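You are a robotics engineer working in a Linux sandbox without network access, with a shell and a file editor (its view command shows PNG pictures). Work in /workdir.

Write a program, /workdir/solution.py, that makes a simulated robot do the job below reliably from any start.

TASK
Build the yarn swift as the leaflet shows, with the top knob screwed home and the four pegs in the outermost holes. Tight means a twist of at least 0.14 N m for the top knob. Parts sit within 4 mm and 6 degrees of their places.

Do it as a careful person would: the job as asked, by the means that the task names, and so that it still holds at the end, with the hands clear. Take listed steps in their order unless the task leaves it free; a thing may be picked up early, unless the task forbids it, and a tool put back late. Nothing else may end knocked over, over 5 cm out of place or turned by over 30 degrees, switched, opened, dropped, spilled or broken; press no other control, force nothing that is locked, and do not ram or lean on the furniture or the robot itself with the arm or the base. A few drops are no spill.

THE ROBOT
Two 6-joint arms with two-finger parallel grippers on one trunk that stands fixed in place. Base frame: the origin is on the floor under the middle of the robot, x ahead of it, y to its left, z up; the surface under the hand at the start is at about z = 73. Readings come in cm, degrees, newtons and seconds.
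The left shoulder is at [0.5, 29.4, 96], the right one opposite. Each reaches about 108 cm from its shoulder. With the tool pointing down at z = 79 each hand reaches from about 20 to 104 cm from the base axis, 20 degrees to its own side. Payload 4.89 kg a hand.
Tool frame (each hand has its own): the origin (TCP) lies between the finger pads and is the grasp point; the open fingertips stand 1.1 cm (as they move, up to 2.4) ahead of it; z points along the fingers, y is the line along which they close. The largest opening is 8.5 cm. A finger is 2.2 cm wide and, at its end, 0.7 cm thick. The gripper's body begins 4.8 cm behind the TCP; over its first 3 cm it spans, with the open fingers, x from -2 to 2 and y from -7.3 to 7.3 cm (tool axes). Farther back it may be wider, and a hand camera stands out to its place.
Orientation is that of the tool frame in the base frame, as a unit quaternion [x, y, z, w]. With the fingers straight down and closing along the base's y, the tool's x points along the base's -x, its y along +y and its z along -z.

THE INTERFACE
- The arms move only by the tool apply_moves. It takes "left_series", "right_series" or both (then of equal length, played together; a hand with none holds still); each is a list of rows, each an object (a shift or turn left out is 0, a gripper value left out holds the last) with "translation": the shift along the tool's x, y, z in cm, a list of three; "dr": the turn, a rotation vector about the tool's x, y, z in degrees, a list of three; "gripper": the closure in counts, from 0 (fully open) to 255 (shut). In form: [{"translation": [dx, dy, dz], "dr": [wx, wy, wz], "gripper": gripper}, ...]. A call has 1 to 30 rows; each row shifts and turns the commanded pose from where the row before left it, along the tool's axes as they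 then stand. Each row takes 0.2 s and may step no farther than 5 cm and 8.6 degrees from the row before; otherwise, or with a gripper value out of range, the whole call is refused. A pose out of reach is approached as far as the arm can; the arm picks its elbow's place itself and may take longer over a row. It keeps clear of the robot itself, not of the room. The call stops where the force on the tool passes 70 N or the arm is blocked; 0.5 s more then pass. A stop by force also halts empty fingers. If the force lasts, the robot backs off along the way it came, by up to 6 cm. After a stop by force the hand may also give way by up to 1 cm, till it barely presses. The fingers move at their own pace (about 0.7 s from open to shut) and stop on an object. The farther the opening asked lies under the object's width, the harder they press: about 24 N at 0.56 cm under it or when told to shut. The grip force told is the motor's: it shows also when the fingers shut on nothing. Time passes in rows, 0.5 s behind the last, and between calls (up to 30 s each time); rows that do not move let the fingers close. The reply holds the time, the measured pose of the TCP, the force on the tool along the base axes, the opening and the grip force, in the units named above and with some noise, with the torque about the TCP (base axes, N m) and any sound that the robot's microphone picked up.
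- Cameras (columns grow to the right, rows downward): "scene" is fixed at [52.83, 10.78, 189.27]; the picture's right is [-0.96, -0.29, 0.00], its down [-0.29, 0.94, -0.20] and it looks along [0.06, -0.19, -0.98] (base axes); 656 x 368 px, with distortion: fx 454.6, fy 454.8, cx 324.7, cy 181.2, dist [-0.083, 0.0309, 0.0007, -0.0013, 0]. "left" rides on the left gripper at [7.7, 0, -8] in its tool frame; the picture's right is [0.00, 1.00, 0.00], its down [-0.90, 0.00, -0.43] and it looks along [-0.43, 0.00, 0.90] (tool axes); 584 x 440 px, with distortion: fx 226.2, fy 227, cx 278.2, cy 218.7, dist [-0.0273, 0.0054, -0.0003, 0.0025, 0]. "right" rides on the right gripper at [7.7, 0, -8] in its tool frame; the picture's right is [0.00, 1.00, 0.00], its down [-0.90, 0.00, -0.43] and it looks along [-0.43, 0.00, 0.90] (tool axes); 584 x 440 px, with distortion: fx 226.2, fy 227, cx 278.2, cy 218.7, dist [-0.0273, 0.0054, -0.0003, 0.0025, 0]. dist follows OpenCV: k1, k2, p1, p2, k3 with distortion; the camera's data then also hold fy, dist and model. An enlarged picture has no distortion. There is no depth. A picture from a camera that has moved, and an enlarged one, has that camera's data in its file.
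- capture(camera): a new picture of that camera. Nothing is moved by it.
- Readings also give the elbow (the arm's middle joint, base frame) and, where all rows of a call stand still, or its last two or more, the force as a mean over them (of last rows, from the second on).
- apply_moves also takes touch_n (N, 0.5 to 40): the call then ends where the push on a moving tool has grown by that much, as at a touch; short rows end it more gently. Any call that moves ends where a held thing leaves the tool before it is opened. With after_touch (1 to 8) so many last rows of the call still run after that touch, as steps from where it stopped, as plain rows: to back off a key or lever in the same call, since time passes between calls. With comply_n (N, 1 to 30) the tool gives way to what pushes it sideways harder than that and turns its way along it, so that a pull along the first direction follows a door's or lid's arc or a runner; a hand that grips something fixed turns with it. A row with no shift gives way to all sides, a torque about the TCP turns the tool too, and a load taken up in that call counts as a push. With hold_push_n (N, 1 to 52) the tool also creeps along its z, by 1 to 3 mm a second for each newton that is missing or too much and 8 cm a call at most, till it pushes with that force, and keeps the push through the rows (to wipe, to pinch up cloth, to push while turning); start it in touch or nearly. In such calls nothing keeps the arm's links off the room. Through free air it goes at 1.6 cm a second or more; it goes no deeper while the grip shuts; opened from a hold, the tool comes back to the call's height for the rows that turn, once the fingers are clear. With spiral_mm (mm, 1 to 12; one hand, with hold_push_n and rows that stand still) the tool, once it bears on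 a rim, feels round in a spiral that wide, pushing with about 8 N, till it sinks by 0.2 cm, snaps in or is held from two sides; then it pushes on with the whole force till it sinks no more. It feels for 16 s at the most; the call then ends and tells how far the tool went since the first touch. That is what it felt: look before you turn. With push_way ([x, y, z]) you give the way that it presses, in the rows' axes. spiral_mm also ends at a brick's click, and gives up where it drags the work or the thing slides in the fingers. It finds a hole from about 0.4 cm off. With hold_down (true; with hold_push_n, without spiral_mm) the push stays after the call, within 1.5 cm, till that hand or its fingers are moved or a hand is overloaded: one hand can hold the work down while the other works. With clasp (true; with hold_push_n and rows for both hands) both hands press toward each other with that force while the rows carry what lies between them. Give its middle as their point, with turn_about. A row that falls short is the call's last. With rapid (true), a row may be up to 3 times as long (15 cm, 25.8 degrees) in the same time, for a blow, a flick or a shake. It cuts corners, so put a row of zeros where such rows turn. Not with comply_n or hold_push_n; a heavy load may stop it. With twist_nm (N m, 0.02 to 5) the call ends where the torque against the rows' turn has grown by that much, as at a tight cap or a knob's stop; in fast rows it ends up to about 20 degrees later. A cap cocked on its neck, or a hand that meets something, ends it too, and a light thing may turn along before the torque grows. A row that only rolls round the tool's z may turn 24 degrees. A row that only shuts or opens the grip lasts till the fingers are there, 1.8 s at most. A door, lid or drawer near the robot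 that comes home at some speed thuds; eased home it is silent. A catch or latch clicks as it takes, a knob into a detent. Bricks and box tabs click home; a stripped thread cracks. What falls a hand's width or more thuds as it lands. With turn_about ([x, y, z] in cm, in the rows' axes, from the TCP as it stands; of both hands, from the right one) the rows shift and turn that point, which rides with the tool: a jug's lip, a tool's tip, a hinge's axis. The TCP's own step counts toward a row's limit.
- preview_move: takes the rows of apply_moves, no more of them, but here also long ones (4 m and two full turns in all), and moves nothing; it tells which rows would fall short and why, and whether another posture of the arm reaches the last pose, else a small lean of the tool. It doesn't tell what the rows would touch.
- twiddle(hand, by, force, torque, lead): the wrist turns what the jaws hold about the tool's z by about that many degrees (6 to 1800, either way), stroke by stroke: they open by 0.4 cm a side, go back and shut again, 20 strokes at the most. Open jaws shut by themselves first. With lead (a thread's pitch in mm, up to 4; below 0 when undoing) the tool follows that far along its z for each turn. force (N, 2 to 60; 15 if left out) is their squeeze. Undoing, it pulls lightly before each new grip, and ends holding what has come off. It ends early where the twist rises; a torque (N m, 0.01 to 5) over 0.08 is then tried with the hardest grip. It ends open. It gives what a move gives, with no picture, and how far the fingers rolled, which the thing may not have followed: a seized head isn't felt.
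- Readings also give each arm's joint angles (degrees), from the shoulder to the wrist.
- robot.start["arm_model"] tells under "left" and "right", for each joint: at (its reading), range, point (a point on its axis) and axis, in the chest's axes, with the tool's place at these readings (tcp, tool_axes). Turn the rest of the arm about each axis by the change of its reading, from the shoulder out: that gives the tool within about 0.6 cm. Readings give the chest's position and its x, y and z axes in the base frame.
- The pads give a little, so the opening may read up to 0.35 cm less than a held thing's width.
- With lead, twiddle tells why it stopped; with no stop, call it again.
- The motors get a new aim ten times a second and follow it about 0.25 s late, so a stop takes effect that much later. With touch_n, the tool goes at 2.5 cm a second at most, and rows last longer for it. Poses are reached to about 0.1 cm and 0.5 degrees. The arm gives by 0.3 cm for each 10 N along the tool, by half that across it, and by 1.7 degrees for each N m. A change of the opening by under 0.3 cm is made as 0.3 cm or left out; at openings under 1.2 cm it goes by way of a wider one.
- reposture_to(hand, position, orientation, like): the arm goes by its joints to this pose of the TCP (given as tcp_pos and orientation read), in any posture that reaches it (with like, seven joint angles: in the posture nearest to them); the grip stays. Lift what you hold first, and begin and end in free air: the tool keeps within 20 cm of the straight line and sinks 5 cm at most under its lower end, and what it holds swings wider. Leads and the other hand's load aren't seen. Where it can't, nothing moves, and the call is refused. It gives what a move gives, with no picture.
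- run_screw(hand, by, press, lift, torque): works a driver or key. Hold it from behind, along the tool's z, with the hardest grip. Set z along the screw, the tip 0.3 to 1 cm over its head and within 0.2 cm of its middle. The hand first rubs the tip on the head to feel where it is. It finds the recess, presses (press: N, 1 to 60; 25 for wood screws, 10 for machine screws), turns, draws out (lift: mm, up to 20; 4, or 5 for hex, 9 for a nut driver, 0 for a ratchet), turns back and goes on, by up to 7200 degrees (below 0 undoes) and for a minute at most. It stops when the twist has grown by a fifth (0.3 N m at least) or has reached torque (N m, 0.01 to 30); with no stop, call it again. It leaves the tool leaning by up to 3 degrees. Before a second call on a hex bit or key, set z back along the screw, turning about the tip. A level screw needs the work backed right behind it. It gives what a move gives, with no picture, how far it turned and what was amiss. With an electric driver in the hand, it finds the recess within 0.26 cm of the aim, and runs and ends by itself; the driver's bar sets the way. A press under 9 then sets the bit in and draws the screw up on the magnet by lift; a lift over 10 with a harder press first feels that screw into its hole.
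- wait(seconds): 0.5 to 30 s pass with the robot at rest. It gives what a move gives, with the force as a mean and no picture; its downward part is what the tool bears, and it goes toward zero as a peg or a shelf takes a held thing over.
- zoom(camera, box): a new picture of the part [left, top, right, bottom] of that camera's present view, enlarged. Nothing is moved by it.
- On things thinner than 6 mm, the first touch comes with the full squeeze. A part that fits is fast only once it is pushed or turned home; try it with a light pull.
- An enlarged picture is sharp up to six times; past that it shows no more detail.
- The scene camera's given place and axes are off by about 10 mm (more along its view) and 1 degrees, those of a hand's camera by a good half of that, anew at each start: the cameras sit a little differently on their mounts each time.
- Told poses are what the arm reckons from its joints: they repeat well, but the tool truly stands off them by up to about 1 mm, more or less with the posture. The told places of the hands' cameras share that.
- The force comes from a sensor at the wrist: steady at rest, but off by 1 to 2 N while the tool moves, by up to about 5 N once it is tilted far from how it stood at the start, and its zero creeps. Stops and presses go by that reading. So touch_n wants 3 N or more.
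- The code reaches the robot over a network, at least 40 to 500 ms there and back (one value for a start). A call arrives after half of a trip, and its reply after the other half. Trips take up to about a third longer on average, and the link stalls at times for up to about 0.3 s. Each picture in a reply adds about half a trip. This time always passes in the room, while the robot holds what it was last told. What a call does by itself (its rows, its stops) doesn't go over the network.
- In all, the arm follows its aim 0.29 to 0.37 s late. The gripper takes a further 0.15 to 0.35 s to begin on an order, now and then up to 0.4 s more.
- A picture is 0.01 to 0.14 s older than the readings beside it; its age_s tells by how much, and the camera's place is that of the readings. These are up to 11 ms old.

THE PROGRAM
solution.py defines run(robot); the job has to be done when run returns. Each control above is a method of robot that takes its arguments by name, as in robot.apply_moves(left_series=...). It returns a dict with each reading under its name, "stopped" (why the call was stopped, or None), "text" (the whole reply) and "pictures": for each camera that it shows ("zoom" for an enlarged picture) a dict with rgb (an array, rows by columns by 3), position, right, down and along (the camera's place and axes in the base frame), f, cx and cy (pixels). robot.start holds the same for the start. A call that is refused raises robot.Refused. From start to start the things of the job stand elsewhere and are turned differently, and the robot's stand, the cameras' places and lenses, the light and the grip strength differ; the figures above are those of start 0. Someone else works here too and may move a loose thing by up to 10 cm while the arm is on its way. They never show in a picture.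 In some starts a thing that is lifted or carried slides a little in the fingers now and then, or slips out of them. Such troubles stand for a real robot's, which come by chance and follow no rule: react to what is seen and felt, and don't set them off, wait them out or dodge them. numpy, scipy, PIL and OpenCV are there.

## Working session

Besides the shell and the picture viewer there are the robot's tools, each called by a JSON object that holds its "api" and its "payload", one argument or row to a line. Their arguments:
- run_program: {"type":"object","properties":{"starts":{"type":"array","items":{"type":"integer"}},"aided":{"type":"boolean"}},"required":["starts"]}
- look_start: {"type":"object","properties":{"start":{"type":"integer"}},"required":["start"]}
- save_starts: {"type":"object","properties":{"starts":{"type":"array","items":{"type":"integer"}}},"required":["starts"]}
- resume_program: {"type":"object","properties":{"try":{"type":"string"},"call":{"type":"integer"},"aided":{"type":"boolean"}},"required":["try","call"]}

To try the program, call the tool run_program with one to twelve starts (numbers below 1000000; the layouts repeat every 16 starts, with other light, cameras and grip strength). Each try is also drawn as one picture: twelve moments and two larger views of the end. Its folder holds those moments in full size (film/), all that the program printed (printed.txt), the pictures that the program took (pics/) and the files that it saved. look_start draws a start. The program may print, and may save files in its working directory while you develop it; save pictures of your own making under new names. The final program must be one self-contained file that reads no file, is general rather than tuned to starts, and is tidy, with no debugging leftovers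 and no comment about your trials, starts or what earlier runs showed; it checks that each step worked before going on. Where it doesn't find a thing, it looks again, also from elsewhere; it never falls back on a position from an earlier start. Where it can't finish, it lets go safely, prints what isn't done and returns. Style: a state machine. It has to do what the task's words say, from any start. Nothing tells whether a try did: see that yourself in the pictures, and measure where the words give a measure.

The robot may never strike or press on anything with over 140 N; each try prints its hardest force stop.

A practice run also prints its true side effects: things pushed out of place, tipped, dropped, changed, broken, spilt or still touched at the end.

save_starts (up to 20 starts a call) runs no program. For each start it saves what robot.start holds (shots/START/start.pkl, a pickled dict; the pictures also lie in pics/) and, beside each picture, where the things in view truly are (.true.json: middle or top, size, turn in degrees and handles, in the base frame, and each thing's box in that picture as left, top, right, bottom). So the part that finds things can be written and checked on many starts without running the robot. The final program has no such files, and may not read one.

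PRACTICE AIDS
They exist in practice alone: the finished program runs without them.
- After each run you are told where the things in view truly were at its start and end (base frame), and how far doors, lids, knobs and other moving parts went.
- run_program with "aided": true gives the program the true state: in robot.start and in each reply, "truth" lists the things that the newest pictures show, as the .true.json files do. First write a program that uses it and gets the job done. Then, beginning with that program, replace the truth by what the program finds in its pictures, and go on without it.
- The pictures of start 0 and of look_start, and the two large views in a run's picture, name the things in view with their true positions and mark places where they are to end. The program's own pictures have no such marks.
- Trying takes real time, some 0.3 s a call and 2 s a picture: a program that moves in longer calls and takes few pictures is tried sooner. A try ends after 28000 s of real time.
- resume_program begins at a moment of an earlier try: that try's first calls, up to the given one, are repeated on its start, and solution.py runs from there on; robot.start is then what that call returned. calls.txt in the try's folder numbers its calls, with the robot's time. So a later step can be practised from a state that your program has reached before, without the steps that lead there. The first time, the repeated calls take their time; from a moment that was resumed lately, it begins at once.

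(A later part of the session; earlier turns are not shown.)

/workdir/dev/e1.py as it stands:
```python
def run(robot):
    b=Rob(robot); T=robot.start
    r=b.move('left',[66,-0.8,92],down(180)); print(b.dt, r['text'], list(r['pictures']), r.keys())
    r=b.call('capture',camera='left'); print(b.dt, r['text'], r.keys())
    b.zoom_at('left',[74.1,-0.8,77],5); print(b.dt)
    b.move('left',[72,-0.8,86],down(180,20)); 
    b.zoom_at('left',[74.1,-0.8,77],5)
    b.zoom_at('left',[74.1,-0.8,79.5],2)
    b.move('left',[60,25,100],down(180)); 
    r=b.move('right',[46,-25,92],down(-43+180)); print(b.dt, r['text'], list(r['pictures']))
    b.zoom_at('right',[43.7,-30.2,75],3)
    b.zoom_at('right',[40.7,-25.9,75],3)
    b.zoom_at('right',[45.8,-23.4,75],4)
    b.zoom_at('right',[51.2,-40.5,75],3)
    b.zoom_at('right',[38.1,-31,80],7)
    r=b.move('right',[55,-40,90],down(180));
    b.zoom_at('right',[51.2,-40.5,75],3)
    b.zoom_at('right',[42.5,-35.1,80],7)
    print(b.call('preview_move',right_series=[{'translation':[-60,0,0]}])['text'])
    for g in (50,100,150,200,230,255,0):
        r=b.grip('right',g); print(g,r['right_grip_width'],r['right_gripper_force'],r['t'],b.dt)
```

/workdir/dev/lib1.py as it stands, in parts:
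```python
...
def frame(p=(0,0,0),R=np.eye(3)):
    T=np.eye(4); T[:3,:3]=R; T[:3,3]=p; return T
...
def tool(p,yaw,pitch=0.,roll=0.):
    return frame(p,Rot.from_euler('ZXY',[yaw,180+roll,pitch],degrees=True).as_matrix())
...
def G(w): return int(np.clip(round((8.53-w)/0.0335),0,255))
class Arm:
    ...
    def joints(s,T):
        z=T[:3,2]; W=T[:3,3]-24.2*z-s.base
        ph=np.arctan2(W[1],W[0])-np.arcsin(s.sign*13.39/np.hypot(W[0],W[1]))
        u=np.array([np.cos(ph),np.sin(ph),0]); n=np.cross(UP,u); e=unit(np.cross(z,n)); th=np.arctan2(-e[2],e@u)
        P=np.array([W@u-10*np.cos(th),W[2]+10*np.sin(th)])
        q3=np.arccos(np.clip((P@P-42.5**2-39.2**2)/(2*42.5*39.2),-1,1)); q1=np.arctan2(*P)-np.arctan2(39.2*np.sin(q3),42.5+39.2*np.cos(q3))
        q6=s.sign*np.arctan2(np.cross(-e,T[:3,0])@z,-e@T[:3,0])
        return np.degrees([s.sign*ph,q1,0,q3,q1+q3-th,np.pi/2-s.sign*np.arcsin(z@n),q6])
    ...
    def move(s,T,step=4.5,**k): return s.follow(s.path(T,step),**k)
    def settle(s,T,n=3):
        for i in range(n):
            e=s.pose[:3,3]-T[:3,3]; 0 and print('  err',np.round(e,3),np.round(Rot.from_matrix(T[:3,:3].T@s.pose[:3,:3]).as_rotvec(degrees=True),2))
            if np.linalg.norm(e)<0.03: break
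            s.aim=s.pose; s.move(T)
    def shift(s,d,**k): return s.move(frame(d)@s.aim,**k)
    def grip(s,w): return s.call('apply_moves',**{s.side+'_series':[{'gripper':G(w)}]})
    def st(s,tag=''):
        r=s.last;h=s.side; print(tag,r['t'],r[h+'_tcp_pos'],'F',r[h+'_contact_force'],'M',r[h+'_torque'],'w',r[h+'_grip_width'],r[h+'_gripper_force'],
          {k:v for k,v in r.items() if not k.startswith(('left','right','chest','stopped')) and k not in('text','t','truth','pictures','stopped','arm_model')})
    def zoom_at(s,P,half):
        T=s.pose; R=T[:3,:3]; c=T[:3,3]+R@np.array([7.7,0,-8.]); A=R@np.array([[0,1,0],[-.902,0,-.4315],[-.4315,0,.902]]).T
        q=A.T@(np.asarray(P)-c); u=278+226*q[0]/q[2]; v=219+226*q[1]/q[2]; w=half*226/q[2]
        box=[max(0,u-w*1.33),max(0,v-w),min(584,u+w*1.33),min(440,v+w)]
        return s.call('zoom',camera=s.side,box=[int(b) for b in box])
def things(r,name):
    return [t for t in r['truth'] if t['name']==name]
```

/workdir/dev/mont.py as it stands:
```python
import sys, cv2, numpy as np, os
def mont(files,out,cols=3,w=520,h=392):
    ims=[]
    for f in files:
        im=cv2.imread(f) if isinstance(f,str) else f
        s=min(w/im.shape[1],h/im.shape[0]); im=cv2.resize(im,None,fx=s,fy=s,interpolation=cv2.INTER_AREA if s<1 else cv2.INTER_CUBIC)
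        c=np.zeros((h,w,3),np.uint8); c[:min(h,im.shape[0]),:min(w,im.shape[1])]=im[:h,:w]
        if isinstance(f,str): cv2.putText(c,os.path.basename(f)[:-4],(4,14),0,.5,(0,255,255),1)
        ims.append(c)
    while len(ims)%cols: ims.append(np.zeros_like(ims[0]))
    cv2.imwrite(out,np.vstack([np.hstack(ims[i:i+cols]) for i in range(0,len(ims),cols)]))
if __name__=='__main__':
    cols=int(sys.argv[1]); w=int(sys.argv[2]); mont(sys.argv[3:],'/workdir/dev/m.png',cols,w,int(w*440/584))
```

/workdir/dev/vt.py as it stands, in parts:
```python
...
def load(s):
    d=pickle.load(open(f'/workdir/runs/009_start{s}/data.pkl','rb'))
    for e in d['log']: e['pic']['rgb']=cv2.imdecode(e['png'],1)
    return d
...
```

View /workdir/dev/m.png

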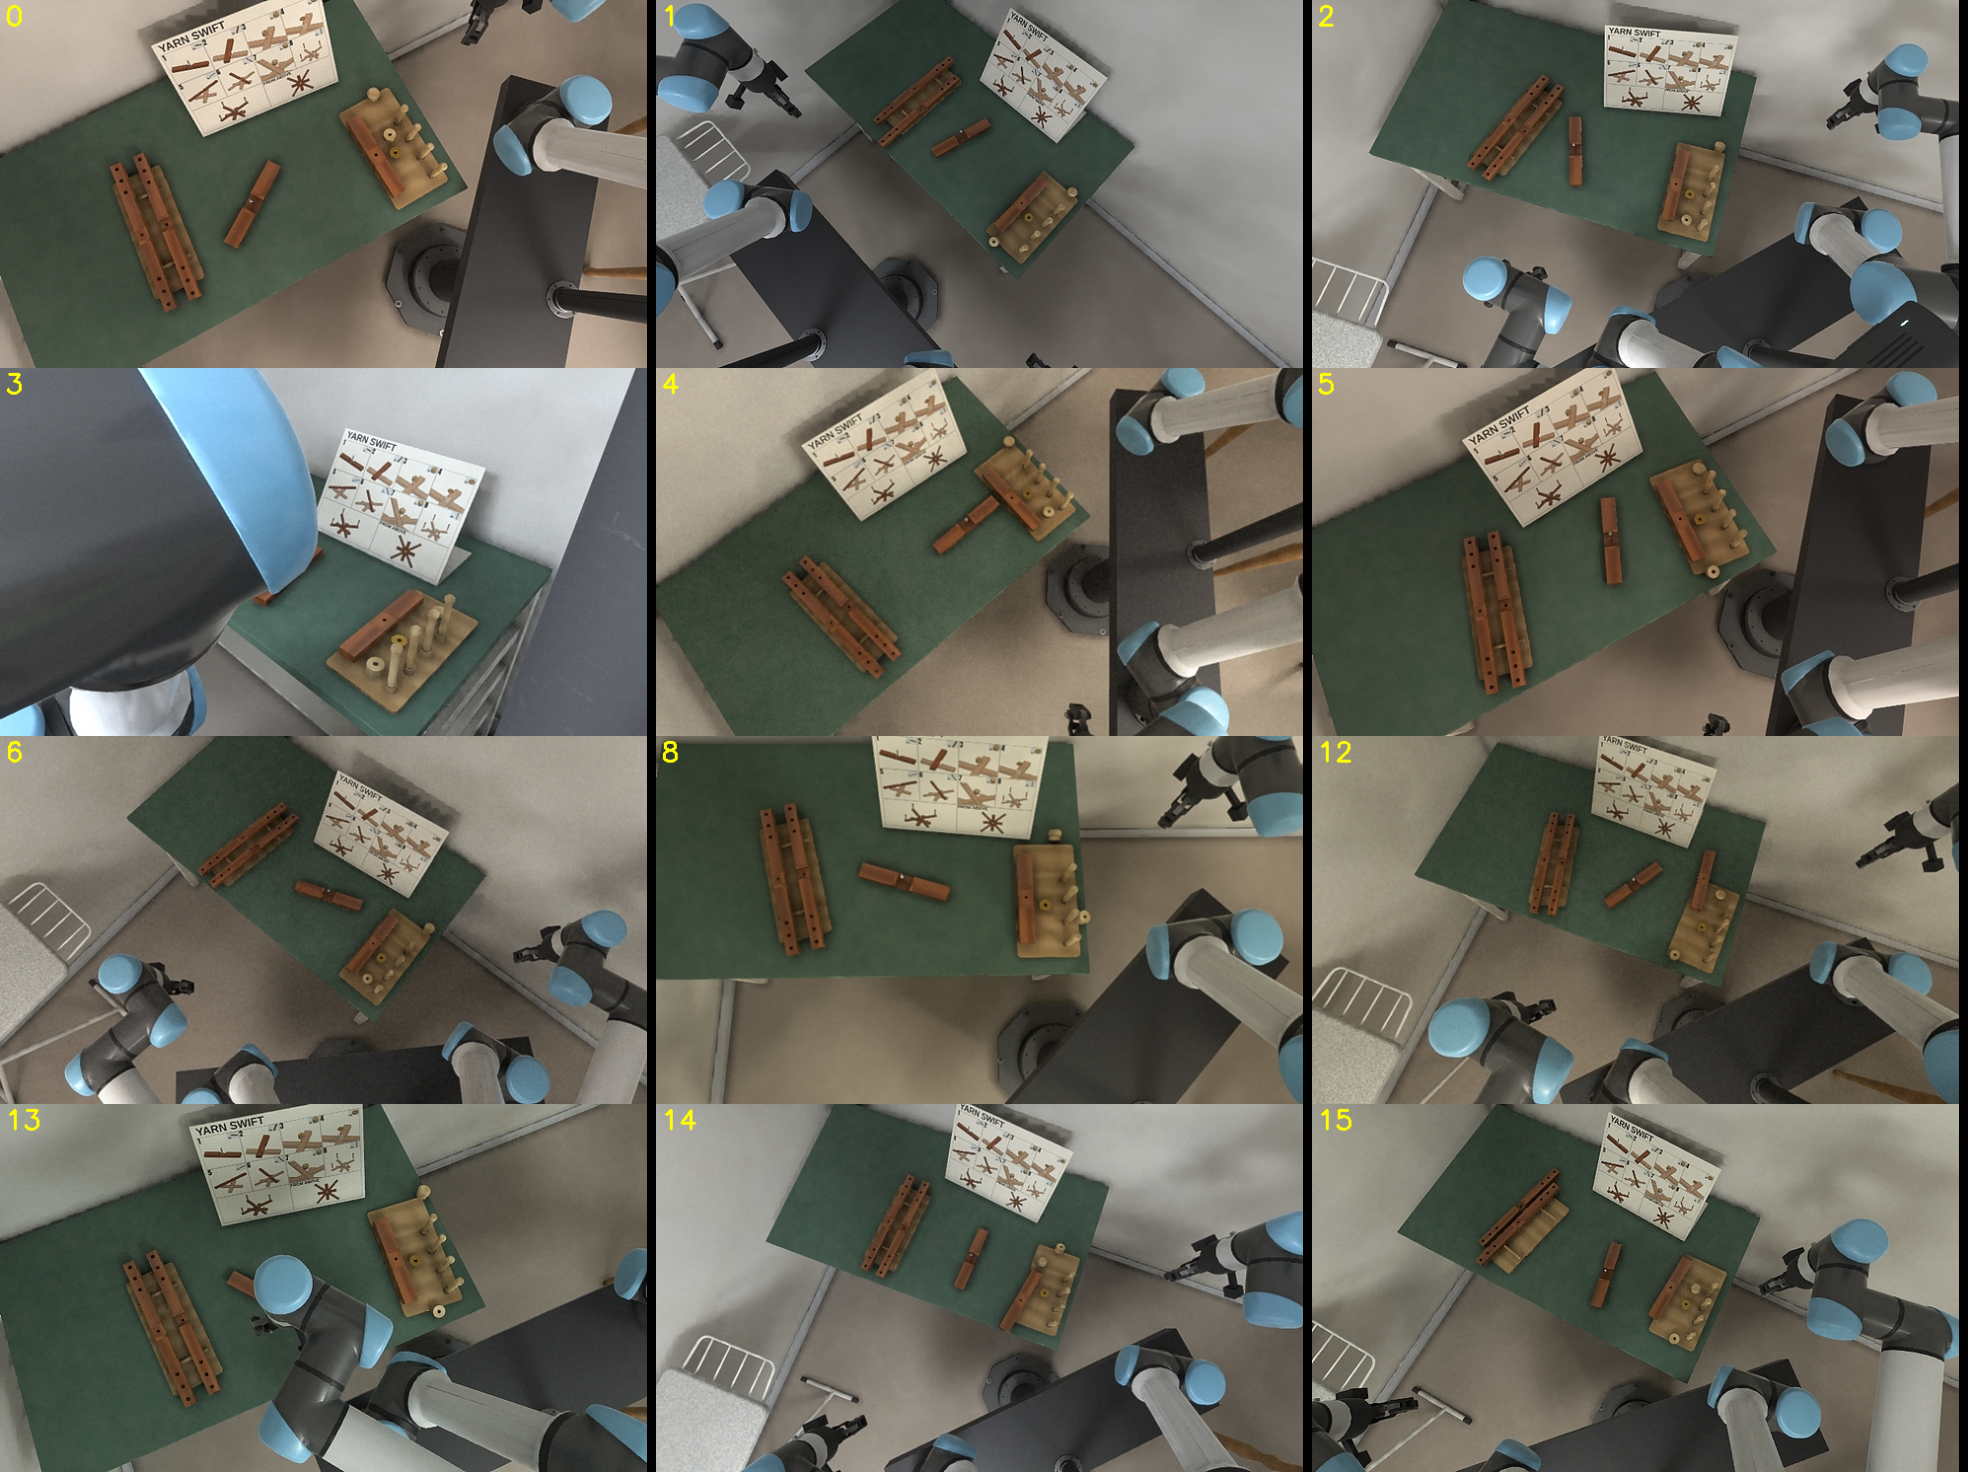

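```bash
cd /workdir && cat > dev/lay.py <<'E'
import json,glob,pickle,numpy as np
def layout(s):
    out=[]
    srcs=[json.load(open(f))['things'] for f in glob.glob(f'/workdir/shots/{s}/pics/*.true.json')]
    try: srcs+=[e['truth'] for e in pickle.load(open(f'/workdir/runs/009_start{s}/data.pkl','rb'))['log']]
    except FileNotFoundError: pass
    for ts in srcs:
        for t in ts:
            if not any(o['name']==t['name'] and o['size']==t['size'] and np.linalg.norm(np.subtract(o['centre'],t['centre']))<(3 if t['name'] in('yarn peg','swift arm') else 30) for o in out): out.append(t)
    return out
if __name__=='__main__':
  L={}
  for s in range(16):
    L[s]=l=layout(s); print('--',s)
    print('  '+'; '.join('%s %s y%d t%d'%(t['name'].split()[-1][:5] if t['name']!='cross foot' else 'cross',[round(v) for v in t['centre']],t['yaw'],t['tilt']) for t in l))
  pickle.dump(L,open('/workdir/dev/layouts.pkl','wb'))
E
python3 dev/lay.py; cat runs/008_start0/printed.txt | tail -30 | cut -c1-400
```

```text
-- 0
  foot [74, -1, 77] y-100 t0; cross [46, -23, 75] y-43 t0; space [44, -30, 75] y37 t0; washe [41, -26, 75] y-133 t0; arm [94, 11, 76] y-48 t0; arm [99, 16, 76] y-48 t180; peg [29, -23, 80] y-133 t0; peg [34, -27, 80] y-133 t0; peg [38, -31, 80] y-133 t0; peg [42, -35, 80] y-133 t0; knob [51, -40, 75] y48 t0; board [42, -28, 74] y-133 t0; leafl [84, -36, 86] y-139 t0; board [97, 14, 74] y-138 t0
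-- 1
  foot [73, 18, 77] y-14 t0; cross [70, -16, 75] y0 t0; space [53, -18, 75] y-20 t30; washe [68, -22, 75] y-90 t0; arm [70, 38, 76] y1 t0; arm [75, 47, 76] y0 t180; peg [57, -27, 80] y-90 t0; peg [63, -27, 80] y-90 t0; peg [69, -27, 80] y-90 t0; peg [75, -27, 80] y-90 t0; knob [85, -27, 75] y46 t0; board [70, -22, 74] y-90 t0; board [75, 44, 74] y-90 t0; leafl [108, 11, 86] y-90 t0
-- 2
  foot [76, 18, 77] y155 t0; cross [48, -6, 75] y-43 t0; space [36, -3, 75] y-133 t0; washe [43, -9, 75] y-133 t0; arm [90, 31, 76] y-62 t0; arm [96, 34, 76] y-62 t180; peg [32, -6, 80] y-133 t0; peg [36, -10, 80] y-133 t0; peg [41, -14, 80] y-133 t0; peg [45, -18, 80] y-133 t0; knob [53, -26, 75] y-156 t22; leafl [83, -21, 86] y-123 t0; board [93, 32, 74] y-152 t0; board [44, -10, 74] y-133 t0
-- 3
  foot [70, 14, 77] y-34 t0; cross [50, -6, 75] y-45 t0; space [38, -3, 75] y-135 t0; washe [45, -8, 75] y-135 t0; arm [88, 30, 75] y-67 t3; arm [97, 36, 76] y-53 t180; peg [34, -5, 80] y-135 t0; peg [38, -9, 80] y-135 t0; peg [42, -13, 80] y-135 t0; peg [46, -18, 80] y-135 t0; knob [52, -19, 75] y67 t0; board [46, -10, 74] y-135 t0; leafl [86, -13, 86] y-134 t0; board [94, 34, 74] y-143 t0
-- 4
  foot [62, -5, 77] y47 t0; cross [48, -15, 75] y-45 t0; space [36, -11, 75] y-135 t0; washe [43, -17, 75] y-135 t0; arm [94, 24, 76] y-38 t0; arm [99, 29, 76] y-38 t180; peg [32, -13, 80] y-135 t0; peg [36, -18, 80] y-135 t0; peg [40, -22, 80] y-135 t0; peg [44, -26, 80] y-135 t0; knob [50, -35, 75] y170 t0; leafl [86, -24, 86] y-139 t0; board [44, -19, 74] y-135 t0; board [96, 27, 74] y-128 t0
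-- 5
  foot [67, 5, 77] y-68 t0; cross [50, -6, 75] y-51 t0; space [38, 6, 75] y-175 t23; washe [45, -7, 75] y-141 t0; arm [88, 31, 76] y-59 t0; arm [94, 34, 76] y-59 t180; peg [34, -3, 80] y-141 t0; peg [38, -7, 80] y-141 t0; peg [42, -12, 80] y-141 t0; peg [46, -17, 80] y-141 t0; knob [49, -22, 75] y166 t0; board [46, -9, 74] y-141 t0; leafl [87, -14, 86] y-128 t0; board [91, 33, 74] y-149 t0
-- 6
  foot [72, 2, 77] y66 t0; cross [52, -11, 75] y-45 t0; space [40, -8, 75] y-135 t0; washe [47, -13, 75] y-135 t0; arm [92, 28, 76] y-52 t0; arm [97, 32, 76] y-52 t180; peg [35, -10, 80] y-135 t0; peg [40, -14, 80] y-135 t0; peg [44, -18, 80] y-135 t0; peg [48, -23, 80] y-135 t0; knob [56, -32, 75] y25 t22; board [48, -15, 74] y-135 t0; leafl [89, -17, 86] y-129 t0; board [95, 30, 74] y-142 t0
-- 7
  foot [72, -7, 77] y-57 t0; cross [47, -31, 75] y-39 t0; space [32, -26, 75] y-35 t0; washe [42, -34, 75] y-129 t0; arm [88, 6, 76] y-35 t0; arm [92, 11, 76] y-35 t180; peg [30, -32, 80] y-129 t0; peg [35, -36, 80] y-129 t0; peg [40, -39, 80] y-129 t0; peg [44, -43, 80] y-129 t0; knob [50, -48, 75] y-73 t0; board [43, -36, 74] y-129 t0; board [90, 9, 74] y-125 t0; leafl [84, -38, 86] y-131 t0
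-- 8
  foot [75, -2, 77] y-152 t0; cross [48, -22, 75] y-45 t0; space [34, -29, 75] y139 t20; washe [43, -24, 75] y-135 t0; arm [96, 16, 76] y-30 t0; arm [99, 22, 76] y-30 t180; peg [32, -20, 80] y-135 t0; peg [36, -25, 80] y-135 t0; peg [40, -29, 80] y-135 t0; peg [44, -33, 80] y-135 t0; knob [55, -41, 75] y29 t76; board [44, -26, 74] y-135 t0; leafl [82, -30, 86] y-140 t0; board [98, 19, 74] y-120 t0
-- 9
  foot [59, 5, 77] y66 t0; cross [58, -21, 75] y-178 t0; space [40, -21, 75] y-72 t0; washe [53, -27, 75] y-91 t0; arm [66, 39, 76] y10 t0; arm [65, 46, 76] y10 t180; peg [43, -32, 80] y-91 t0; peg [49, -32, 80] y-91 t0; peg [55, -32, 80] y-91 t0; peg [61, -32, 80] y-91 t0; knob [60, -28, 75] y168 t0; board [65, 42, 74] y-80 t0; leafl [91, 7, 86] y-86 t0; board [55, -27, 74] y-91 t0
-- 10
  foot [58, -5, 77] y92 t0; cross [45, -17, 75] y-51 t0; space [34, -14, 75] y41 t0; washe [39, -18, 75] y-141 t0; arm [84, 17, 76] y-31 t0; arm [90, 21, 76] y-32 t180; peg [28, -14, 80] y-141 t0; peg [32, -18, 80] y-141 t0; peg [36, -23, 80] y-141 t0; peg [40, -28, 80] y-141 t0; knob [43, -24, 75] y143 t0; leafl [82, -30, 86] y-125 t0; board [88, 18, 74] y-122 t0; board [40, -20, 74] y-141 t0
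-- 11
  foot [64, -10, 77] y1 t0; cross [52, -21, 75] y139 t0; space [51, -30, 75] y-57 t0; washe [45, -23, 75] y-137 t0; arm [95, 17, 76] y-62 t0; arm [101, 20, 76] y-62 t180; peg [34, -19, 80] y-137 t0; peg [38, -24, 80] y-137 t0; peg [42, -28, 80] y-137 t0; peg [46, -33, 80] y-137 t0; knob [55, -36, 75] y89 t0; board [46, -25, 74] y-137 t0; leafl [82, -33, 86] y-130 t0
-- 12
  foot [68, 7, 77] y103 t0; cross [59, -18, 75] y-41 t3; space [38, 5, 75] y118 t0; washe [43, -8, 75] y-139 t0; arm [88, 28, 76] y-31 t0; arm [92, 33, 76] y-31 t180; peg [32, -4, 80] y-139 t0; peg [36, -9, 80] y-139 t0; peg [40, -13, 80] y-139 t0; peg [44, -18, 80] y-139 t0; knob [51, -20, 75] y-139 t0; board [44, -10, 74] y-139 t0; leafl [96, -12, 86] y-138 t0; board [90, 30, 74] y-121 t0
-- 13
  foot [49, 51, 77] y-141 t0; cross [46, 15, 75] y-5 t0; space [28, 10, 75] y83 t21; washe [43, 10, 75] y-95 t0; arm [52, 74, 76] y5 t0; arm [52, 81, 76] y5 t180; peg [32, 5, 80] y-95 t0; peg [38, 5, 80] y-95 t0; peg [44, 4, 80] y-95 t0; peg [50, 4, 80] y-95 t0; knob [61, -1, 75] y171 t21; board [45, 9, 74] y-95 t0; board [52, 78, 74] y-85 t0; leafl [80, 33, 86] y-101 t0
-- 14
  foot [70, -1, 77] y-48 t0; cross [48, -11, 75] y124 t6; space [60, -34, 75] y139 t26; washe [47, -20, 75] y-135 t0; arm [93, 18, 76] y-48 t0; arm [98, 22, 76] y-48 t180; peg [35, -17, 80] y-135 t0; peg [40, -21, 80] y-135 t0; peg [44, -26, 80] y-135 t0; peg [48, -30, 80] y-135 t0; knob [58, -25, 75] y-54 t0; board [48, -22, 74] y-135 t0; leafl [96, -26, 86] y-143 t0; board [95, 20, 74] y-138 t0
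-- 15
  foot [63, -8, 77] y146 t0; cross [51, -28, 75] y-49 t0; space [34, -23, 75] y54 t0; washe [44, -31, 75] y-134 t0; arm [101, 16, 74] y-57 t0; arm [93, 18, 76] y-57 t180; peg [33, -28, 80] y-134 t0; peg [37, -32, 80] y-134 t0; peg [41, -36, 80] y-134 t0; peg [46, -41, 80] y-134 t0; knob [48, -37, 75] y117 t0; board [45, -33, 74] y-134 t0; leafl [90, -34, 86] y-140 t0; board [90, 16, 74] y-147 t0
t -80 357.8 [74.43, -1.02, 83.65] F [-0.3, 2.3, 0.3] M [0.04, 0.04, 0.17] w 3.56 24.0 {}
t -76 358.9 [74.44, -1.03, 83.65] F [-0.5, 0.2, -0.5] M [0.01, -0.03, 0.21] w 3.56 23.4 {}
t -72 359.9 [74.41, -1.03, 83.65] F [-0.3, -0.1, 0.3] M [-0.01, 0.11, 0.28] w 3.56 23.5 {}
t -68 361.0 [74.37, -1.06, 83.64] F [-1.3, -0.1, 0.1] M [-0.02, 0.0, 0.27] w 3.56 23.7 {}
t -64 362.0 [74.48, -1.01, 83.64] F [2.0, 0.3, 0.3] M [-0.01, -0.14, 0.37] w 3.56 23.8 {}
   truth top knob [([74.5, -0.6, 81.1], 78.0, 1)]
   truth swift foot [([74.4, -0.6, 76.8], -113.0, 1)]
   truth swift arm [([74.4, -0.6, 78.7], -68.0, 0), ([74.4, -0.5, 78.7], -158.0, 180)]
   truth swift foot [([74.4, -0.5, 76.8], -113.0, 0)]
   truth swift arm [([74.4, -0.5, 78.7], -68.0, 0), ([74.4, -0.5, 78.7], -158.0, 180)]
grip 377.0 [42.61, -34.99, 81.21] F [-1.8, 0.6, 0.9] M [-0.13, -0.27, -0.08] w 1.51 23.8 {}
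STOP apply_moves stopped in row 11 (right hand): the force on the tool changed by as much as was 
down 392.5 [81.62, -18.21, 85.81] F [2.8, -0.3, 1.9] M [0.02, 0.24, -0.12] w 1.51 23.6 {}
   truth yarn peg [([29.5, -22.6, 79.7], -122.0, 0), ([33.8, -26.7, 79.7], -120.0, 0), ([38.2, -30.9, 79.7], -125.0, 0), ([81.6, -18.2, 84.3], 34.0, 1)]
   truth swift arm [([74.4, -0.6, 78.7], -68.0, 3), ([74.4, -0.6, 78.7], -158.0, 177)]
push 395.3 [81.61, -18.22, 85.62] F [2.6, -1.0, 4.1] M [-0.03, 0.21, -0.09] w 1.48 23.7 {}
   truth yarn peg [([29.5, -22.6, 79.7], -122.0, 0), ([33.8, -26.7, 79.7], -120.0, 0), ([38.2, -30.9, 79.7], -125.0, 0), ([81.6, -18.3, 84.2], 34.0, 1)]
   truth swift arm [([74.4, -0.6, 78.8], -68.0, 4), ([74.4, -0.6, 78.8], -158.0, 177)]
   truth yarn peg [([29.5, -22.6, 79.7], -122.0, 0), ([33.8, -26.7, 79.7], -120.0, 0), ([38.2, -30.9, 79.7], -125.0, 0), ([81.8, -17.6, 73.9], -74.0, 88)]
   truth swift arm [([74.4, -0.5, 78.7], -68.0, 0), ([74.4, -0.5, 78.7], -158.0, 180)]
grip 411.6 [38.16, -30.97, 82.69] F [0.2, 0.3, -0.5] M [-0.05, 0.01, 0.02] w 1.72 23.5 {}
STOP apply_moves stopped in row 11 (right hand): the force on the tool changed by as much as was 
down 424.4 [56.64, -7.69, 87.22] F [-0.2, -0.4, 2.1] M [0.06, -0.01, -0.01] w 1.72 23.3 {}
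   truth yarn peg [([29.5, -22.6, 79.7], -122.0, 0), ([33.8, -26.7, 79.7], -120.0, 0), ([56.6, -7.7, 84.3], -81.0, 0), ([81.8, -17.6, 73.9], -74.0, 88)]
   truth swift arm [([74.4, -0.5, 78.7], -68.0, 1), ([74.4, -0.5, 78.7], -158.0, 177)]
push 427.0 [56.61, -7.69, 87.1] F [0.1, -0.7, 4.4] M [0.07, 0.13, 0.0] w 1.72 22.6 {}
   truth yarn peg [([29.5, -22.6, 79.7], -122.0, 0), ([33.8, -26.7, 79.7], -120.0, 0), ([56.6, -7.7, 84.2], -81.0, 0), ([81.8, -17.6, 73.9], -74.0, 88)]
   truth swift arm [([74.4, -0.5, 78.7], -68.0, 2), ([74.4, -0.5, 78.7], -158.0, 176)]
   truth yarn peg [([29.4, -22.6, 79.7], -122.0, 0), ([33.8, -26.7, 79.7], -120.0, 0), ([45.7, -5.4, 73.9], -84.0, 88), ([81.8, -17.6, 73.9], -74.0, 88)]
   truth swift arm [([74.4, -0.5, 78.7], -68.0, 0), ([74.4, -0.5, 78.7], -158.0, 180)]
```

```bash
cd /workdir && wc -l runs/008_start0/calls.txt && cut -c1-110 runs/008_start0/calls.txt | tail -90 | head -45
```

```text
228 runs/008_start0/calls.txt
139 198.9 s capture
140 199.2 s zoom
141 254.2 s twiddle
142 254.3 s capture
143 254.6 s capture
144 254.9 s capture
145 312.0 s twiddle
146 314.5 s apply_moves
147 316.1 s apply_moves
148 326.5 s apply_moves
149 326.7 s capture
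150 329.2 s apply_moves
151 332.9 s apply_moves
152 335.2 s apply_moves
153 343.2 s apply_moves
154 343.4 s capture
155 345.9 s apply_moves
156 349.6 s apply_moves
157 351.2 s apply_moves
158 354.1 s apply_moves
159 354.3 s capture
160 354.6 s capture
161 355.7 s apply_moves
162 356.8 s apply_moves
163 357.8 s apply_moves
164 358.9 s apply_moves
165 359.9 s apply_moves
166 361.0 s apply_moves
167 362.0 s apply_moves
168 362.2 s capture
169 362.5 s capture
170 362.7 s capture
171 364.5 s apply_moves
172 366.0 s apply_moves
173 369.0 s apply_moves
174 369.2 s capture
175 369.5 s capture
176 371.8 s apply_moves
177 373.3 s apply_moves
178 374.3 s apply_moves
179 375.4 s apply_moves
180 377.0 s apply_moves
181 378.1 s apply_moves
182 378.3 s zoom
183 379.7 s apply_moves
```

```bash
cd /workdir && cat > dev/e7.py <<'E'
def run(robot):
    R=Arm(robot,'right'); R.grip(4); R.aim=R.pose; log=[]
    def tr(name):
        return things(robot.capture(camera='scene'),name)
    def dirn(y): return np.array([np.cos(np.radians(y)),np.sin(np.radians(y)),0])
    def keep(tag,r):
        p=r['pictures']['zoom']; log.append(dict(tag=tag,pic={k:v for k,v in p.items() if k!='rgb'},png=cv2.imencode('.png',p['rgb'])[1],truth=r['truth'],side='right',tool=R.pose,width=R.last['right_grip_width'])); return r['truth']
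    def show(ts,h):
        print('    ',[(k['name'][-3:],k['centre'],k['tilt']) for k in ts if (k['name']=='yarn peg' and np.linalg.norm(np.subtract(k['centre'],h)[:2])<8) or k['name']=='swift arm'])
    pegs=[np.array(p['centre']) for p in tr('yarn peg')][::-1]
    for i,(da,yaw,off) in enumerate(((0,-100,0),(180,150,0),(-90,180,0.1),(90,200,0.2))):
        c=pegs[i]; pitch=-30; dz=1.5; T=tool(c+[0,0,dz],137,pitch)
        R.move(frame([0,0,14])@T,grip=G(4)); R.move(T); R.settle(T); R.grip(0); R.shift([0,0,14])
        a=tr('swift arm')[0]; f=np.array(a['centre']); h=np.array([f[0],f[1],79.6+5.75-1.5])+(19.5+off)*dirn(a['yaw']+da)
        yaw=np.degrees(np.arctan2(*(h-R.base)[[1,0]]))+180
        T=tool(h+[0,0,dz],yaw,pitch); print('peg',i,np.round(h,2),np.round(R.joints(T)))
        if R.joints(T)[3]<15: yaw-=150; T=tool(h+[0,0,dz],yaw,30); print(np.round(R.joints(T)))
        R.move(frame([0,0,14])@T); R.move(frame([0,0,2.2])@T); R.settle(frame([0,0,2.2])@T); show(keep('hover',R.zoom_at(h-[0,0,3.5],3.5)),h)
        for z in (1.3,0.7,0.1,-0.3):
            R.move(frame([0,0,z])@T,step=.3,touch_n=4); R.st(' z %.1f'%z); show(keep('down',R.zoom_at(h-[0,0,3.5],3.5)),h)
        R.grip(4); R.shift([0,0,12]); show(keep('after',R.zoom_at(h-[0,0,0],9)),h)
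    pickle.dump(dict(log=log),open('data.pkl','wb'))
E
cat dev/lib1.py dev/e7.py > solution.py
```

```text
(no output)
```

{"api": "resume_program", "payload": {
  "try": "008_start0",
  "call": 173,
  "aided": true
}}

```text
start 0: the program ran to its end; ended at 495 s after 101 calls; force stops 4, the hardest at 89 N; side effects: swift peg2 on the floor; picture: runs/010_start0/film.png
truly, at the start (base frame, cm): swift foot middle [74.1, -0.8, 76.8], turned -100.0 degrees; cross foot middle [45.8, -23.4, 74.9], turned -43.0 degrees; spacer middle [43.7, -30.2, 74.9], turned 37.0 degrees; brass washer middle [40.7, -25.9, 74.9], turned -133.0 degrees; swift arm middle [94.2, 11.3, 75.5], turned -48.0 degrees; swift arm middle [99.2, 15.7, 75.5], turned -48.0 degrees; yarn peg middle [29.3, -22.8, 79.7], turned -133.0 degrees; yarn peg middle [33.7, -26.9, 79.7], turned -133.0 degrees; yarn peg middle [38.1, -31.0, 79.7], turned -133.0 degrees; yarn peg middle [42.5, -35.1, 79.7], turned -133.0 degrees; top knob middle [51.2, -40.5, 75.2], turned 48.0 degrees; parts board middle [41.8, -27.6, 74.3], turned -133.0 degrees
truly, at the end (base frame, cm): swift foot middle [74.3, -0.5, 76.8], turned -113.0 degrees; cross foot middle [74.3, -0.5, 74.1], turned -23.0 degrees; spacer middle [74.4, -0.5, 76.3], turned 22.0 degrees; brass washer middle [74.3, -0.5, 77.6], turned -161.0 degrees; swift arm middle [74.3, -0.5, 78.7], turned -68.0 degrees; swift arm middle [74.3, -0.5, 78.7], turned -158.0 degrees; yarn peg middle [92.5, 6.8, 84.7], turned -47.0 degrees; yarn peg middle [56.5, -7.6, 84.9], turned -44.0 degrees; yarn peg middle [59.3, 37.7, 0.9], turned 5.0 degrees; yarn peg middle [90.5, -14.4, 73.9], turned 153.0 degrees; top knob middle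 [74.3, -0.5, 81.1], turned 78.0 degrees; parts board middle [96.7, 13.5, 73.8], turned -138.0 degrees
arm', [74.3, -0.5, 78.7], 180), ('peg', [56.3, -7.7, 86.1], 0)]
 z 1.3 455.5 [56.2, -7.82, 86.62] F [0.5, -0.6, 0.7] M [0.01, 0.11, 0.08] w 1.51 23.8 {'stops so far': '4, the hardest at 89 N'}
     [('arm', [74.3, -0.5, 78.7], 0), ('arm', [74.3, -0.5, 78.7], 180), ('peg', [56.3, -7.7, 85.2], 0)]
 z 0.7 457.1 [56.19, -7.82, 86.04] F [-0.4, -0.3, 0.4] M [0.0, -0.01, 0.03] w 1.51 24.3 {'stops so far': '4, the hardest at 89 N'}
     [('arm', [74.3, -0.5, 78.7], 0), ('arm', [74.3, -0.5, 78.7], 178), ('peg', [56.3, -7.7, 84.6], 0)]
STOP apply_moves stopped in row 3 (right hand): the force on the tool changed by as much as was a
 z 0.1 459.1 [56.16, -7.84, 85.7] F [-0.3, -0.4, 1.6] M [0.02, 0.02, 0.01] w 1.51 23.6 {'stops so far': '4, the hardest at 89 N'}
     [('arm', [74.3, -0.5, 78.7], 1), ('arm', [74.3, -0.5, 78.7], 177), ('peg', [56.3, -7.8, 84.3], 0)]
STOP apply_moves stopped in row 3 (right hand): the force on the tool changed by as much as was a
 z -0.3 460.9 [56.17, -7.84, 85.42] F [-0.2, -0.1, 1.0] M [-0.03, 0.06, -0.03] w 1.51 23.9 {'stops so far': '4, the hardest at 89 N'}
     [('arm', [74.3, -0.5, 78.7], 0), ('arm', [74.3, -0.5, 78.7], 177), ('peg', [56.3, -7.8, 84.0], 0)]
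     [('arm', [74.3, -0.5, 78.7], 0), ('arm', [74.3, -0.5, 78.7], 178), ('peg', [56.3, -7.7, 84.2], 1)]
peg 3 [92.57  6.88 83.85] [ 21.  69.   0.  36. 134.  86.  -8.]
     [('arm', [74.3, -0.5, 78.7], 0), ('arm', [74.3, -0.5, 78.7], 178), ('peg', [92.6, 6.9, 86.2], 2)]
 z 1.3 486.2 [92.58, 6.79, 86.71] F [0.4, 0.0, 0.2] M [-0.04, 0.07, 0.02] w 1.48 24.2 {'stops so far': '4, the hardest at 89 N'}
     [('arm', [74.3, -0.5, 78.7], 0), ('arm', [74.3, -0.5, 78.7], 180), ('peg', [92.6, 6.8, 85.3], 2)]
 z 0.7 487.8 [92.62, 6.83, 86.12] F [0.5, -0.1, 0.2] M [0.01, 0.05, 0.02] w 1.48 23.4 {'stops so far': '4, the hardest at 89 N'}
     [('arm', [74.3, -0.5, 78.7], 0), ('arm', [74.3, -0.5, 78.7], 179), ('peg', [92.6, 6.8, 84.7], 2)]
 z 0.1 489.5 [92.58, 6.8, 85.55] F [0.3, -0.7, 1.7] M [0.05, 0.03, 0.05] w 1.48 23.8 {'stops so far': '4, the hardest at 89 N'}
     [('arm', [74.3, -0.5, 78.7], 1), ('arm', [74.4, -0.5, 78.7], 177), ('peg', [92.6, 6.8, 84.1], 2)]
 z -0.3 491.0 [92.57, 6.8, 85.21] F [0.8, -0.3, 2.7] M [0.04, 0.08, 0.05] w 1.48 23.8 {'stops so far': '4, the hardest at 89 N'}
     [('arm', [74.3, -0.5, 78.7], 1), ('arm', [74.4, -0.5, 78.7], 177), ('peg', [92.6, 6.8, 83.8], 2)]
     [('arm', [74.3, -0.5, 78.7], 0), ('arm', [74.3, -0.5, 78.7], 179), ('peg', [92.6, 6.8, 84.6], 1)]
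```

```bash
cd /workdir && cut -c1-170 runs/010_start0/printed.txt | head -48; cat > dev/t7.py <<'E'
exec(open('/workdir/dev/vt.py').read())
d=pickle.load(open('/workdir/runs/010_start0/data.pkl','rb'))['log']
ims=[cv2.imdecode(e['png'],1)[:,:,::-1].copy() for e in d]
mont([ims[i] for i in (6,7,8,10,11,18,19,20,22,23,12,13,14,16,17)],'/workdir/dev/m.png',5,390,294)
E
python3 dev/t7.py
```

```text
STOP apply_moves stopped in row 1 (right hand): the force on the tool passed its limit at 87 N (t
STOP apply_moves stopped in row 1 (right hand): the force on the tool passed its limit at 70 N (t
peg 0 [ 81.7  -18.58  83.85] [  6.  41.   0.  91. 162.  84. -10.]
     [('arm', [74.4, -0.5, 78.7], 0), ('arm', [74.4, -0.5, 78.7], 180), ('peg', [81.3, -18.7, 85.4], 1)]
 z 1.3 393.2 [81.7, -18.56, 86.72] F [1.1, -0.8, 0.0] M [0.09, 0.09, 0.09] w 1.79 22.7 {'stops so far': '2, the hardest at 87 N'}
     [('arm', [74.4, -0.6, 78.7], 2), ('arm', [74.4, -0.6, 78.7], 178), ('peg', [81.3, -18.7, 84.6], 1)]
STOP apply_moves stopped in row 2 (right hand): the force on the tool changed by as much as was a
 z 0.7 395.2 [81.73, -18.57, 86.43] F [1.3, 0.0, 2.9] M [0.07, 0.16, 0.06] w 1.79 22.7 {'stops so far': '2, the hardest at 87 N'}
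     [('arm', [74.4, -0.6, 78.7], 3), ('arm', [74.4, -0.6, 78.7], 177), ('peg', [81.3, -18.7, 84.3], 1)]
STOP apply_moves stopped in row 4 (right hand): the force on the tool changed by as much as was a
 z 0.1 397.1 [81.68, -18.63, 86.15] F [0.8, -0.2, 3.6] M [0.1, 0.12, 0.03] w 1.79 22.3 {'stops so far': '2, the hardest at 87 N'}
     [('arm', [74.5, -0.7, 78.9], 5), ('arm', [74.5, -0.7, 78.9], 176), ('peg', [81.2, -18.8, 84.0], 1)]
STOP apply_moves stopped in row 4 (right hand): the force on the tool changed by as much as was a
 z -0.3 399.5 [81.68, -18.69, 85.31] F [1.7, -1.3, 4.2] M [-0.01, 0.16, 0.05] w 1.79 22.2 {'stops so far': '2, the hardest at 87 N'}
     [('arm', [74.6, -1.1, 79.4], 9), ('arm', [74.6, -1.0, 79.4], 172), ('peg', [81.3, -19.0, 83.2], 2)]
     [('arm', [74.2, -0.4, 78.7], 0), ('arm', [74.2, -0.4, 78.7], 180)]
STOP apply_moves stopped in row 4 (right hand): the force on the tool passed its limit at 89 N (t
STOP apply_moves stopped in row 1 (right hand): the force on the tool passed its limit at 84 N (t
peg 1 [66.9  17.68 83.85] [ 34.  48.   0.  78. 156.  85.  -9.]
     [('arm', [74.3, -0.4, 78.7], 1), ('arm', [74.2, -0.4, 78.7], 179), ('peg', [66.6, 17.3, 85.1], 1)]
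 z 1.3 425.8 [66.87, 17.73, 86.8] F [0.6, -0.4, 3.0] M [0.06, 0.11, 0.06] w 1.77 22.3 {'stops so far': '4, the hardest at 89 N'}
     [('arm', [74.2, -0.4, 78.7], 3), ('arm', [74.2, -0.4, 78.7], 177), ('peg', [66.5, 17.3, 84.4], 1)]
STOP apply_moves stopped in row 2 (right hand): the force on the tool changed by as much as was a
 z 0.7 427.6 [66.8, 17.72, 86.58] F [0.6, 0.2, 4.4] M [0.0, 0.12, 0.03] w 1.77 22.3 {'stops so far': '4, the hardest at 89 N'}
     [('arm', [74.2, -0.3, 78.8], 4), ('arm', [74.2, -0.4, 78.8], 177), ('peg', [66.5, 17.3, 84.2], 1)]
STOP apply_moves stopped in row 4 (right hand): the force on the tool changed by as much as was a
 z 0.1 429.3 [66.85, 17.67, 86.45] F [0.1, 0.6, 4.8] M [0.04, 0.08, -0.01] w 1.77 22.7 {'stops so far': '4, the hardest at 89 N'}
     [('arm', [74.2, -0.3, 78.9], 5), ('arm', [74.2, -0.3, 78.9], 176), ('peg', [66.5, 17.3, 84.0], 1)]
STOP apply_moves stopped in row 4 (right hand): the force on the tool changed by as much as was a
 z -0.3 431.2 [66.88, 17.69, 86.15] F [0.1, -0.1, 4.3] M [0.02, 0.02, -0.04] w 1.77 21.7 {'stops so far': '4, the hardest at 89 N'}
     [('arm', [74.2, -0.2, 79.1], 6), ('arm', [74.1, -0.2, 79.1], 174), ('peg', [66.5, 17.4, 83.8], 2)]
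     [('arm', [74.3, -0.5, 78.7], 0), ('arm', [74.3, -0.5, 78.7], 180)]
peg 2 [56.13 -7.84 83.85] [ 18.  24.   0. 124. 177.  82. -14.]
     [('arm', [74.3, -0.5, 78.7], 0), ('arm', [74.3, -0.5, 78.7], 180), ('peg', [56.3, -7.7, 86.1], 0)]
 z 1.3 455.5 [56.2, -7.82, 86.62] F [0.5, -0.6, 0.7] M [0.01, 0.11, 0.08] w 1.51 23.8 {'stops so far': '4, the hardest at 89 N'}
     [('arm', [74.3, -0.5, 78.7], 0), ('arm', [74.3, -0.5, 78.7], 180), ('peg', [56.3, -7.7, 85.2], 0)]
 z 0.7 457.1 [56.19, -7.82, 86.04] F [-0.4, -0.3, 0.4] M [0.0, -0.01, 0.03] w 1.51 24.3 {'stops so far': '4, the hardest at 89 N'}
     [('arm', [74.3, -0.5, 78.7], 0), ('arm', [74.3, -0.5, 78.7], 178), ('peg', [56.3, -7.7, 84.6], 0)]
STOP apply_moves stopped in row 3 (right hand): the force on the tool changed by as much as was a
 z 0.1 459.1 [56.16, -7.84, 85.7] F [-0.3, -0.4, 1.6] M [0.02, 0.02, 0.01] w 1.51 23.6 {'stops so far': '4, the hardest at 89 N'}
     [('arm', [74.3, -0.5, 78.7], 1), ('arm', [74.3, -0.5, 78.7], 177), ('peg', [56.3, -7.8, 84.3], 0)]
STOP apply_moves stopped in row 3 (right hand): the force on the tool changed by as much as was a
 z -0.3 460.9 [56.17, -7.84, 85.42] F [-0.2, -0.1, 1.0] M [-0.03, 0.06, -0.03] w 1.51 23.9 {'stops so far': '4, the hardest at 89 N'}
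     [('arm', [74.3, -0.5, 78.7], 0), ('arm', [74.3, -0.5, 78.7], 177), ('peg', [56.3, -7.8, 84.0], 0)]
     [('arm', [74.3, -0.5, 78.7], 0), ('arm', [74.3, -0.5, 78.7], 178), ('peg', [56.3, -7.7, 84.2], 1)]
peg 3 [92.57  6.88 83.85] [ 21.  69.   0.  36. 134.  86.  -8.]
     [('arm', [74.3, -0.5, 78.7], 0), ('arm', [74.3, -0.5, 78.7], 178), ('peg', [92.6, 6.9, 86.2], 2)]
 z 1.3 486.2 [92.58, 6.79, 86.71] F [0.4, 0.0, 0.2] M [-0.04, 0.07, 0.02] w 1.48 24.2 {'stops so far': '4, the hardest at 89 N'}
```

View /workdir/dev/m.png

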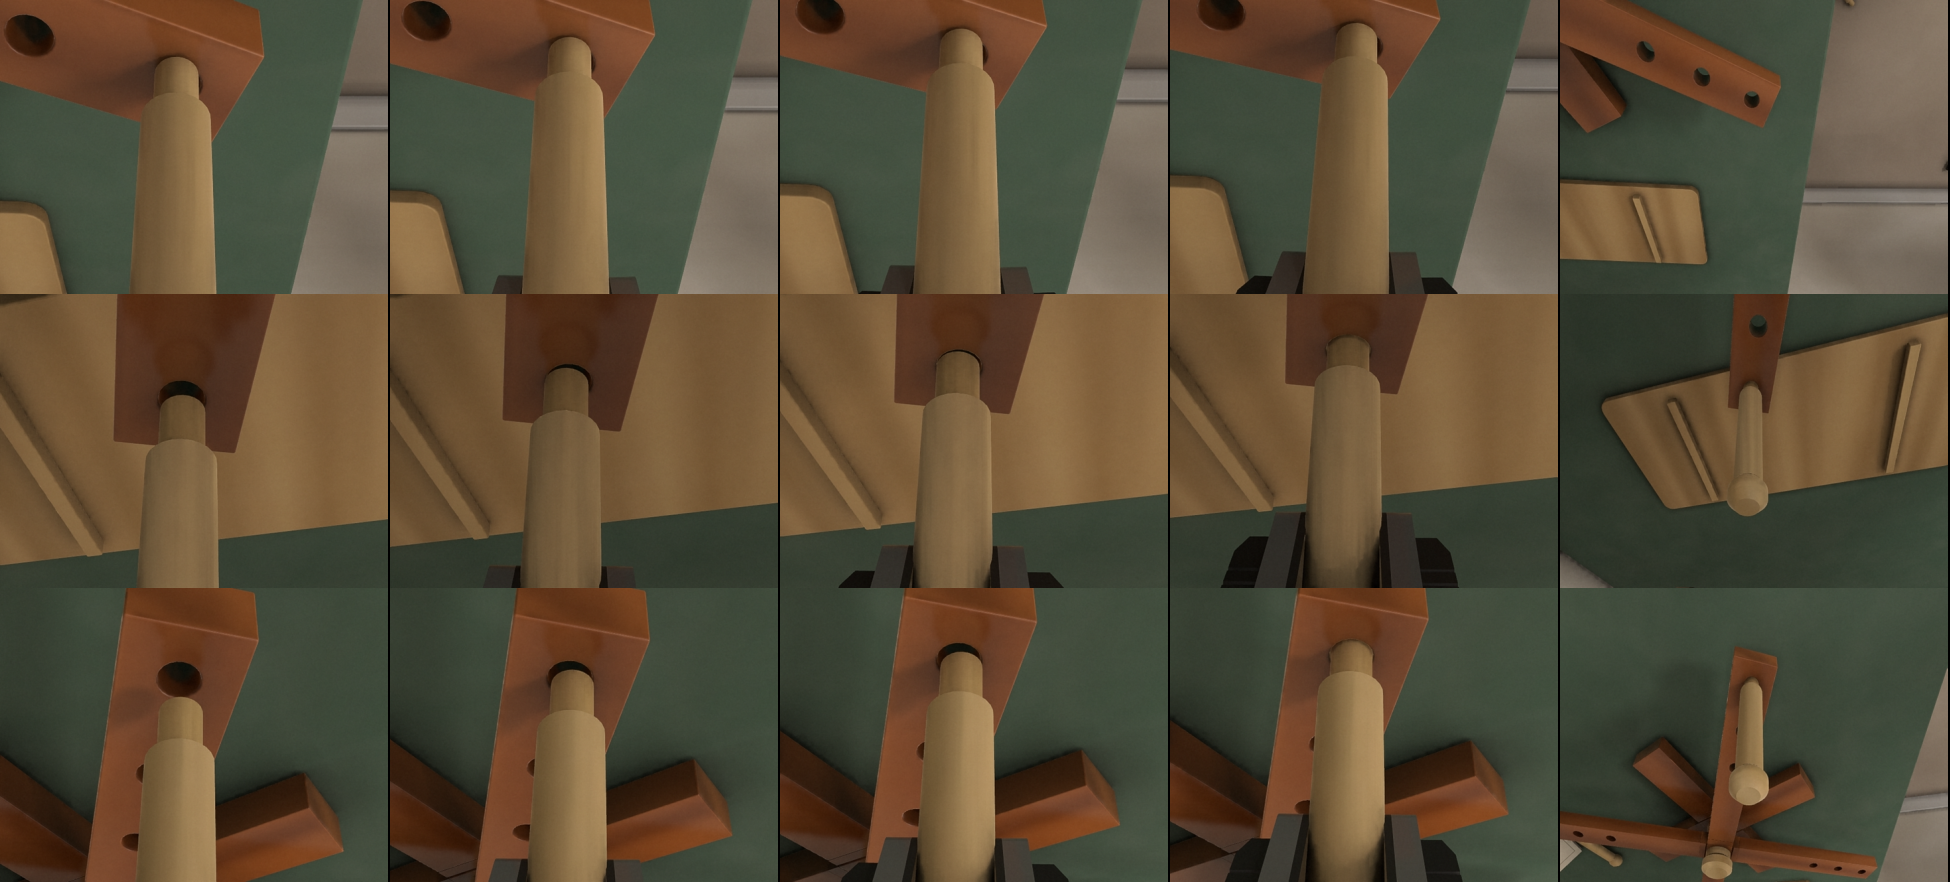

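```bash
cd /workdir && tail -3 runs/010_start0/calls.txt; cat > dev/e8.py <<'E'
def run(robot):
    R=Arm(robot,'right'); L=Arm(robot,'left'); R.grip(4); L.grip(4); R.aim=R.pose; L.aim=L.pose
    def tr():
        ts=robot.capture(camera='scene')['truth']; return [(k['name'][-3:],k['centre'],k['tilt']) for k in ts if (k['name']=='yarn peg' and k['centre'][2]>80) or k['name'] in('swift arm','swift foot')]
    R.move(frame([0,0,104-R.aim[2,3]])@R.aim); R.move(tool([50,-25,104],200)); print(tr())
    a,b=np.array([92.5,6.8,90.45]),np.array([56.5,-7.6,90.65])
    def tip(p,yaw,pitch): T=tool(p,yaw,pitch); return T@frame([0,0,-2.4])
    TL=tip(a,160,-12); TR=tip(b,215,0); print(np.round(L.joints(TL)),np.round(R.joints(TR)))
    L.move(frame([0,0,10])@TL,grip=255); R.move(frame([0,0,10])@TR,grip=255)
    for A,T in((L,TL),(R,TR)): A.move(frame([0,0,.8])@T); A.settle(frame([0,0,.8])@T)
    for k in range(14):
        rows={A.side+'_series':[{'translation':(A.aim[:3,:3].T@[0,0,-.25]).tolist()},{},{},{}] for A in(L,R)}
        r=robot.apply_moves(**rows)
        print(k,r['stopped'],[(r[h+'_tcp_pos'][2],r[h+'_contact_force']) for h in('left','right')],[l for l in r['text'].split('\n') if 'sound' in l or 'hear' in l or 'click' in l]); print('     ',tr())
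        if max(r[h+'_contact_force'][2] for h in('left','right'))>40: break
    robot.zoom(camera='left',box=[150,100,430,310]); robot.zoom(camera='right',box=[150,100,430,310])
    robot.apply_moves(**{A.side+'_series':[{'translation':(A.aim[:3,:3].T@[0,0,2]).tolist()}]*4 for A in(L,R)}); print(tr())
E
cat dev/lib1.py dev/e8.py > solution.py
```

```text
272 492.8 s apply_moves
273 494.2 s apply_moves
274 494.4 s zoom
```

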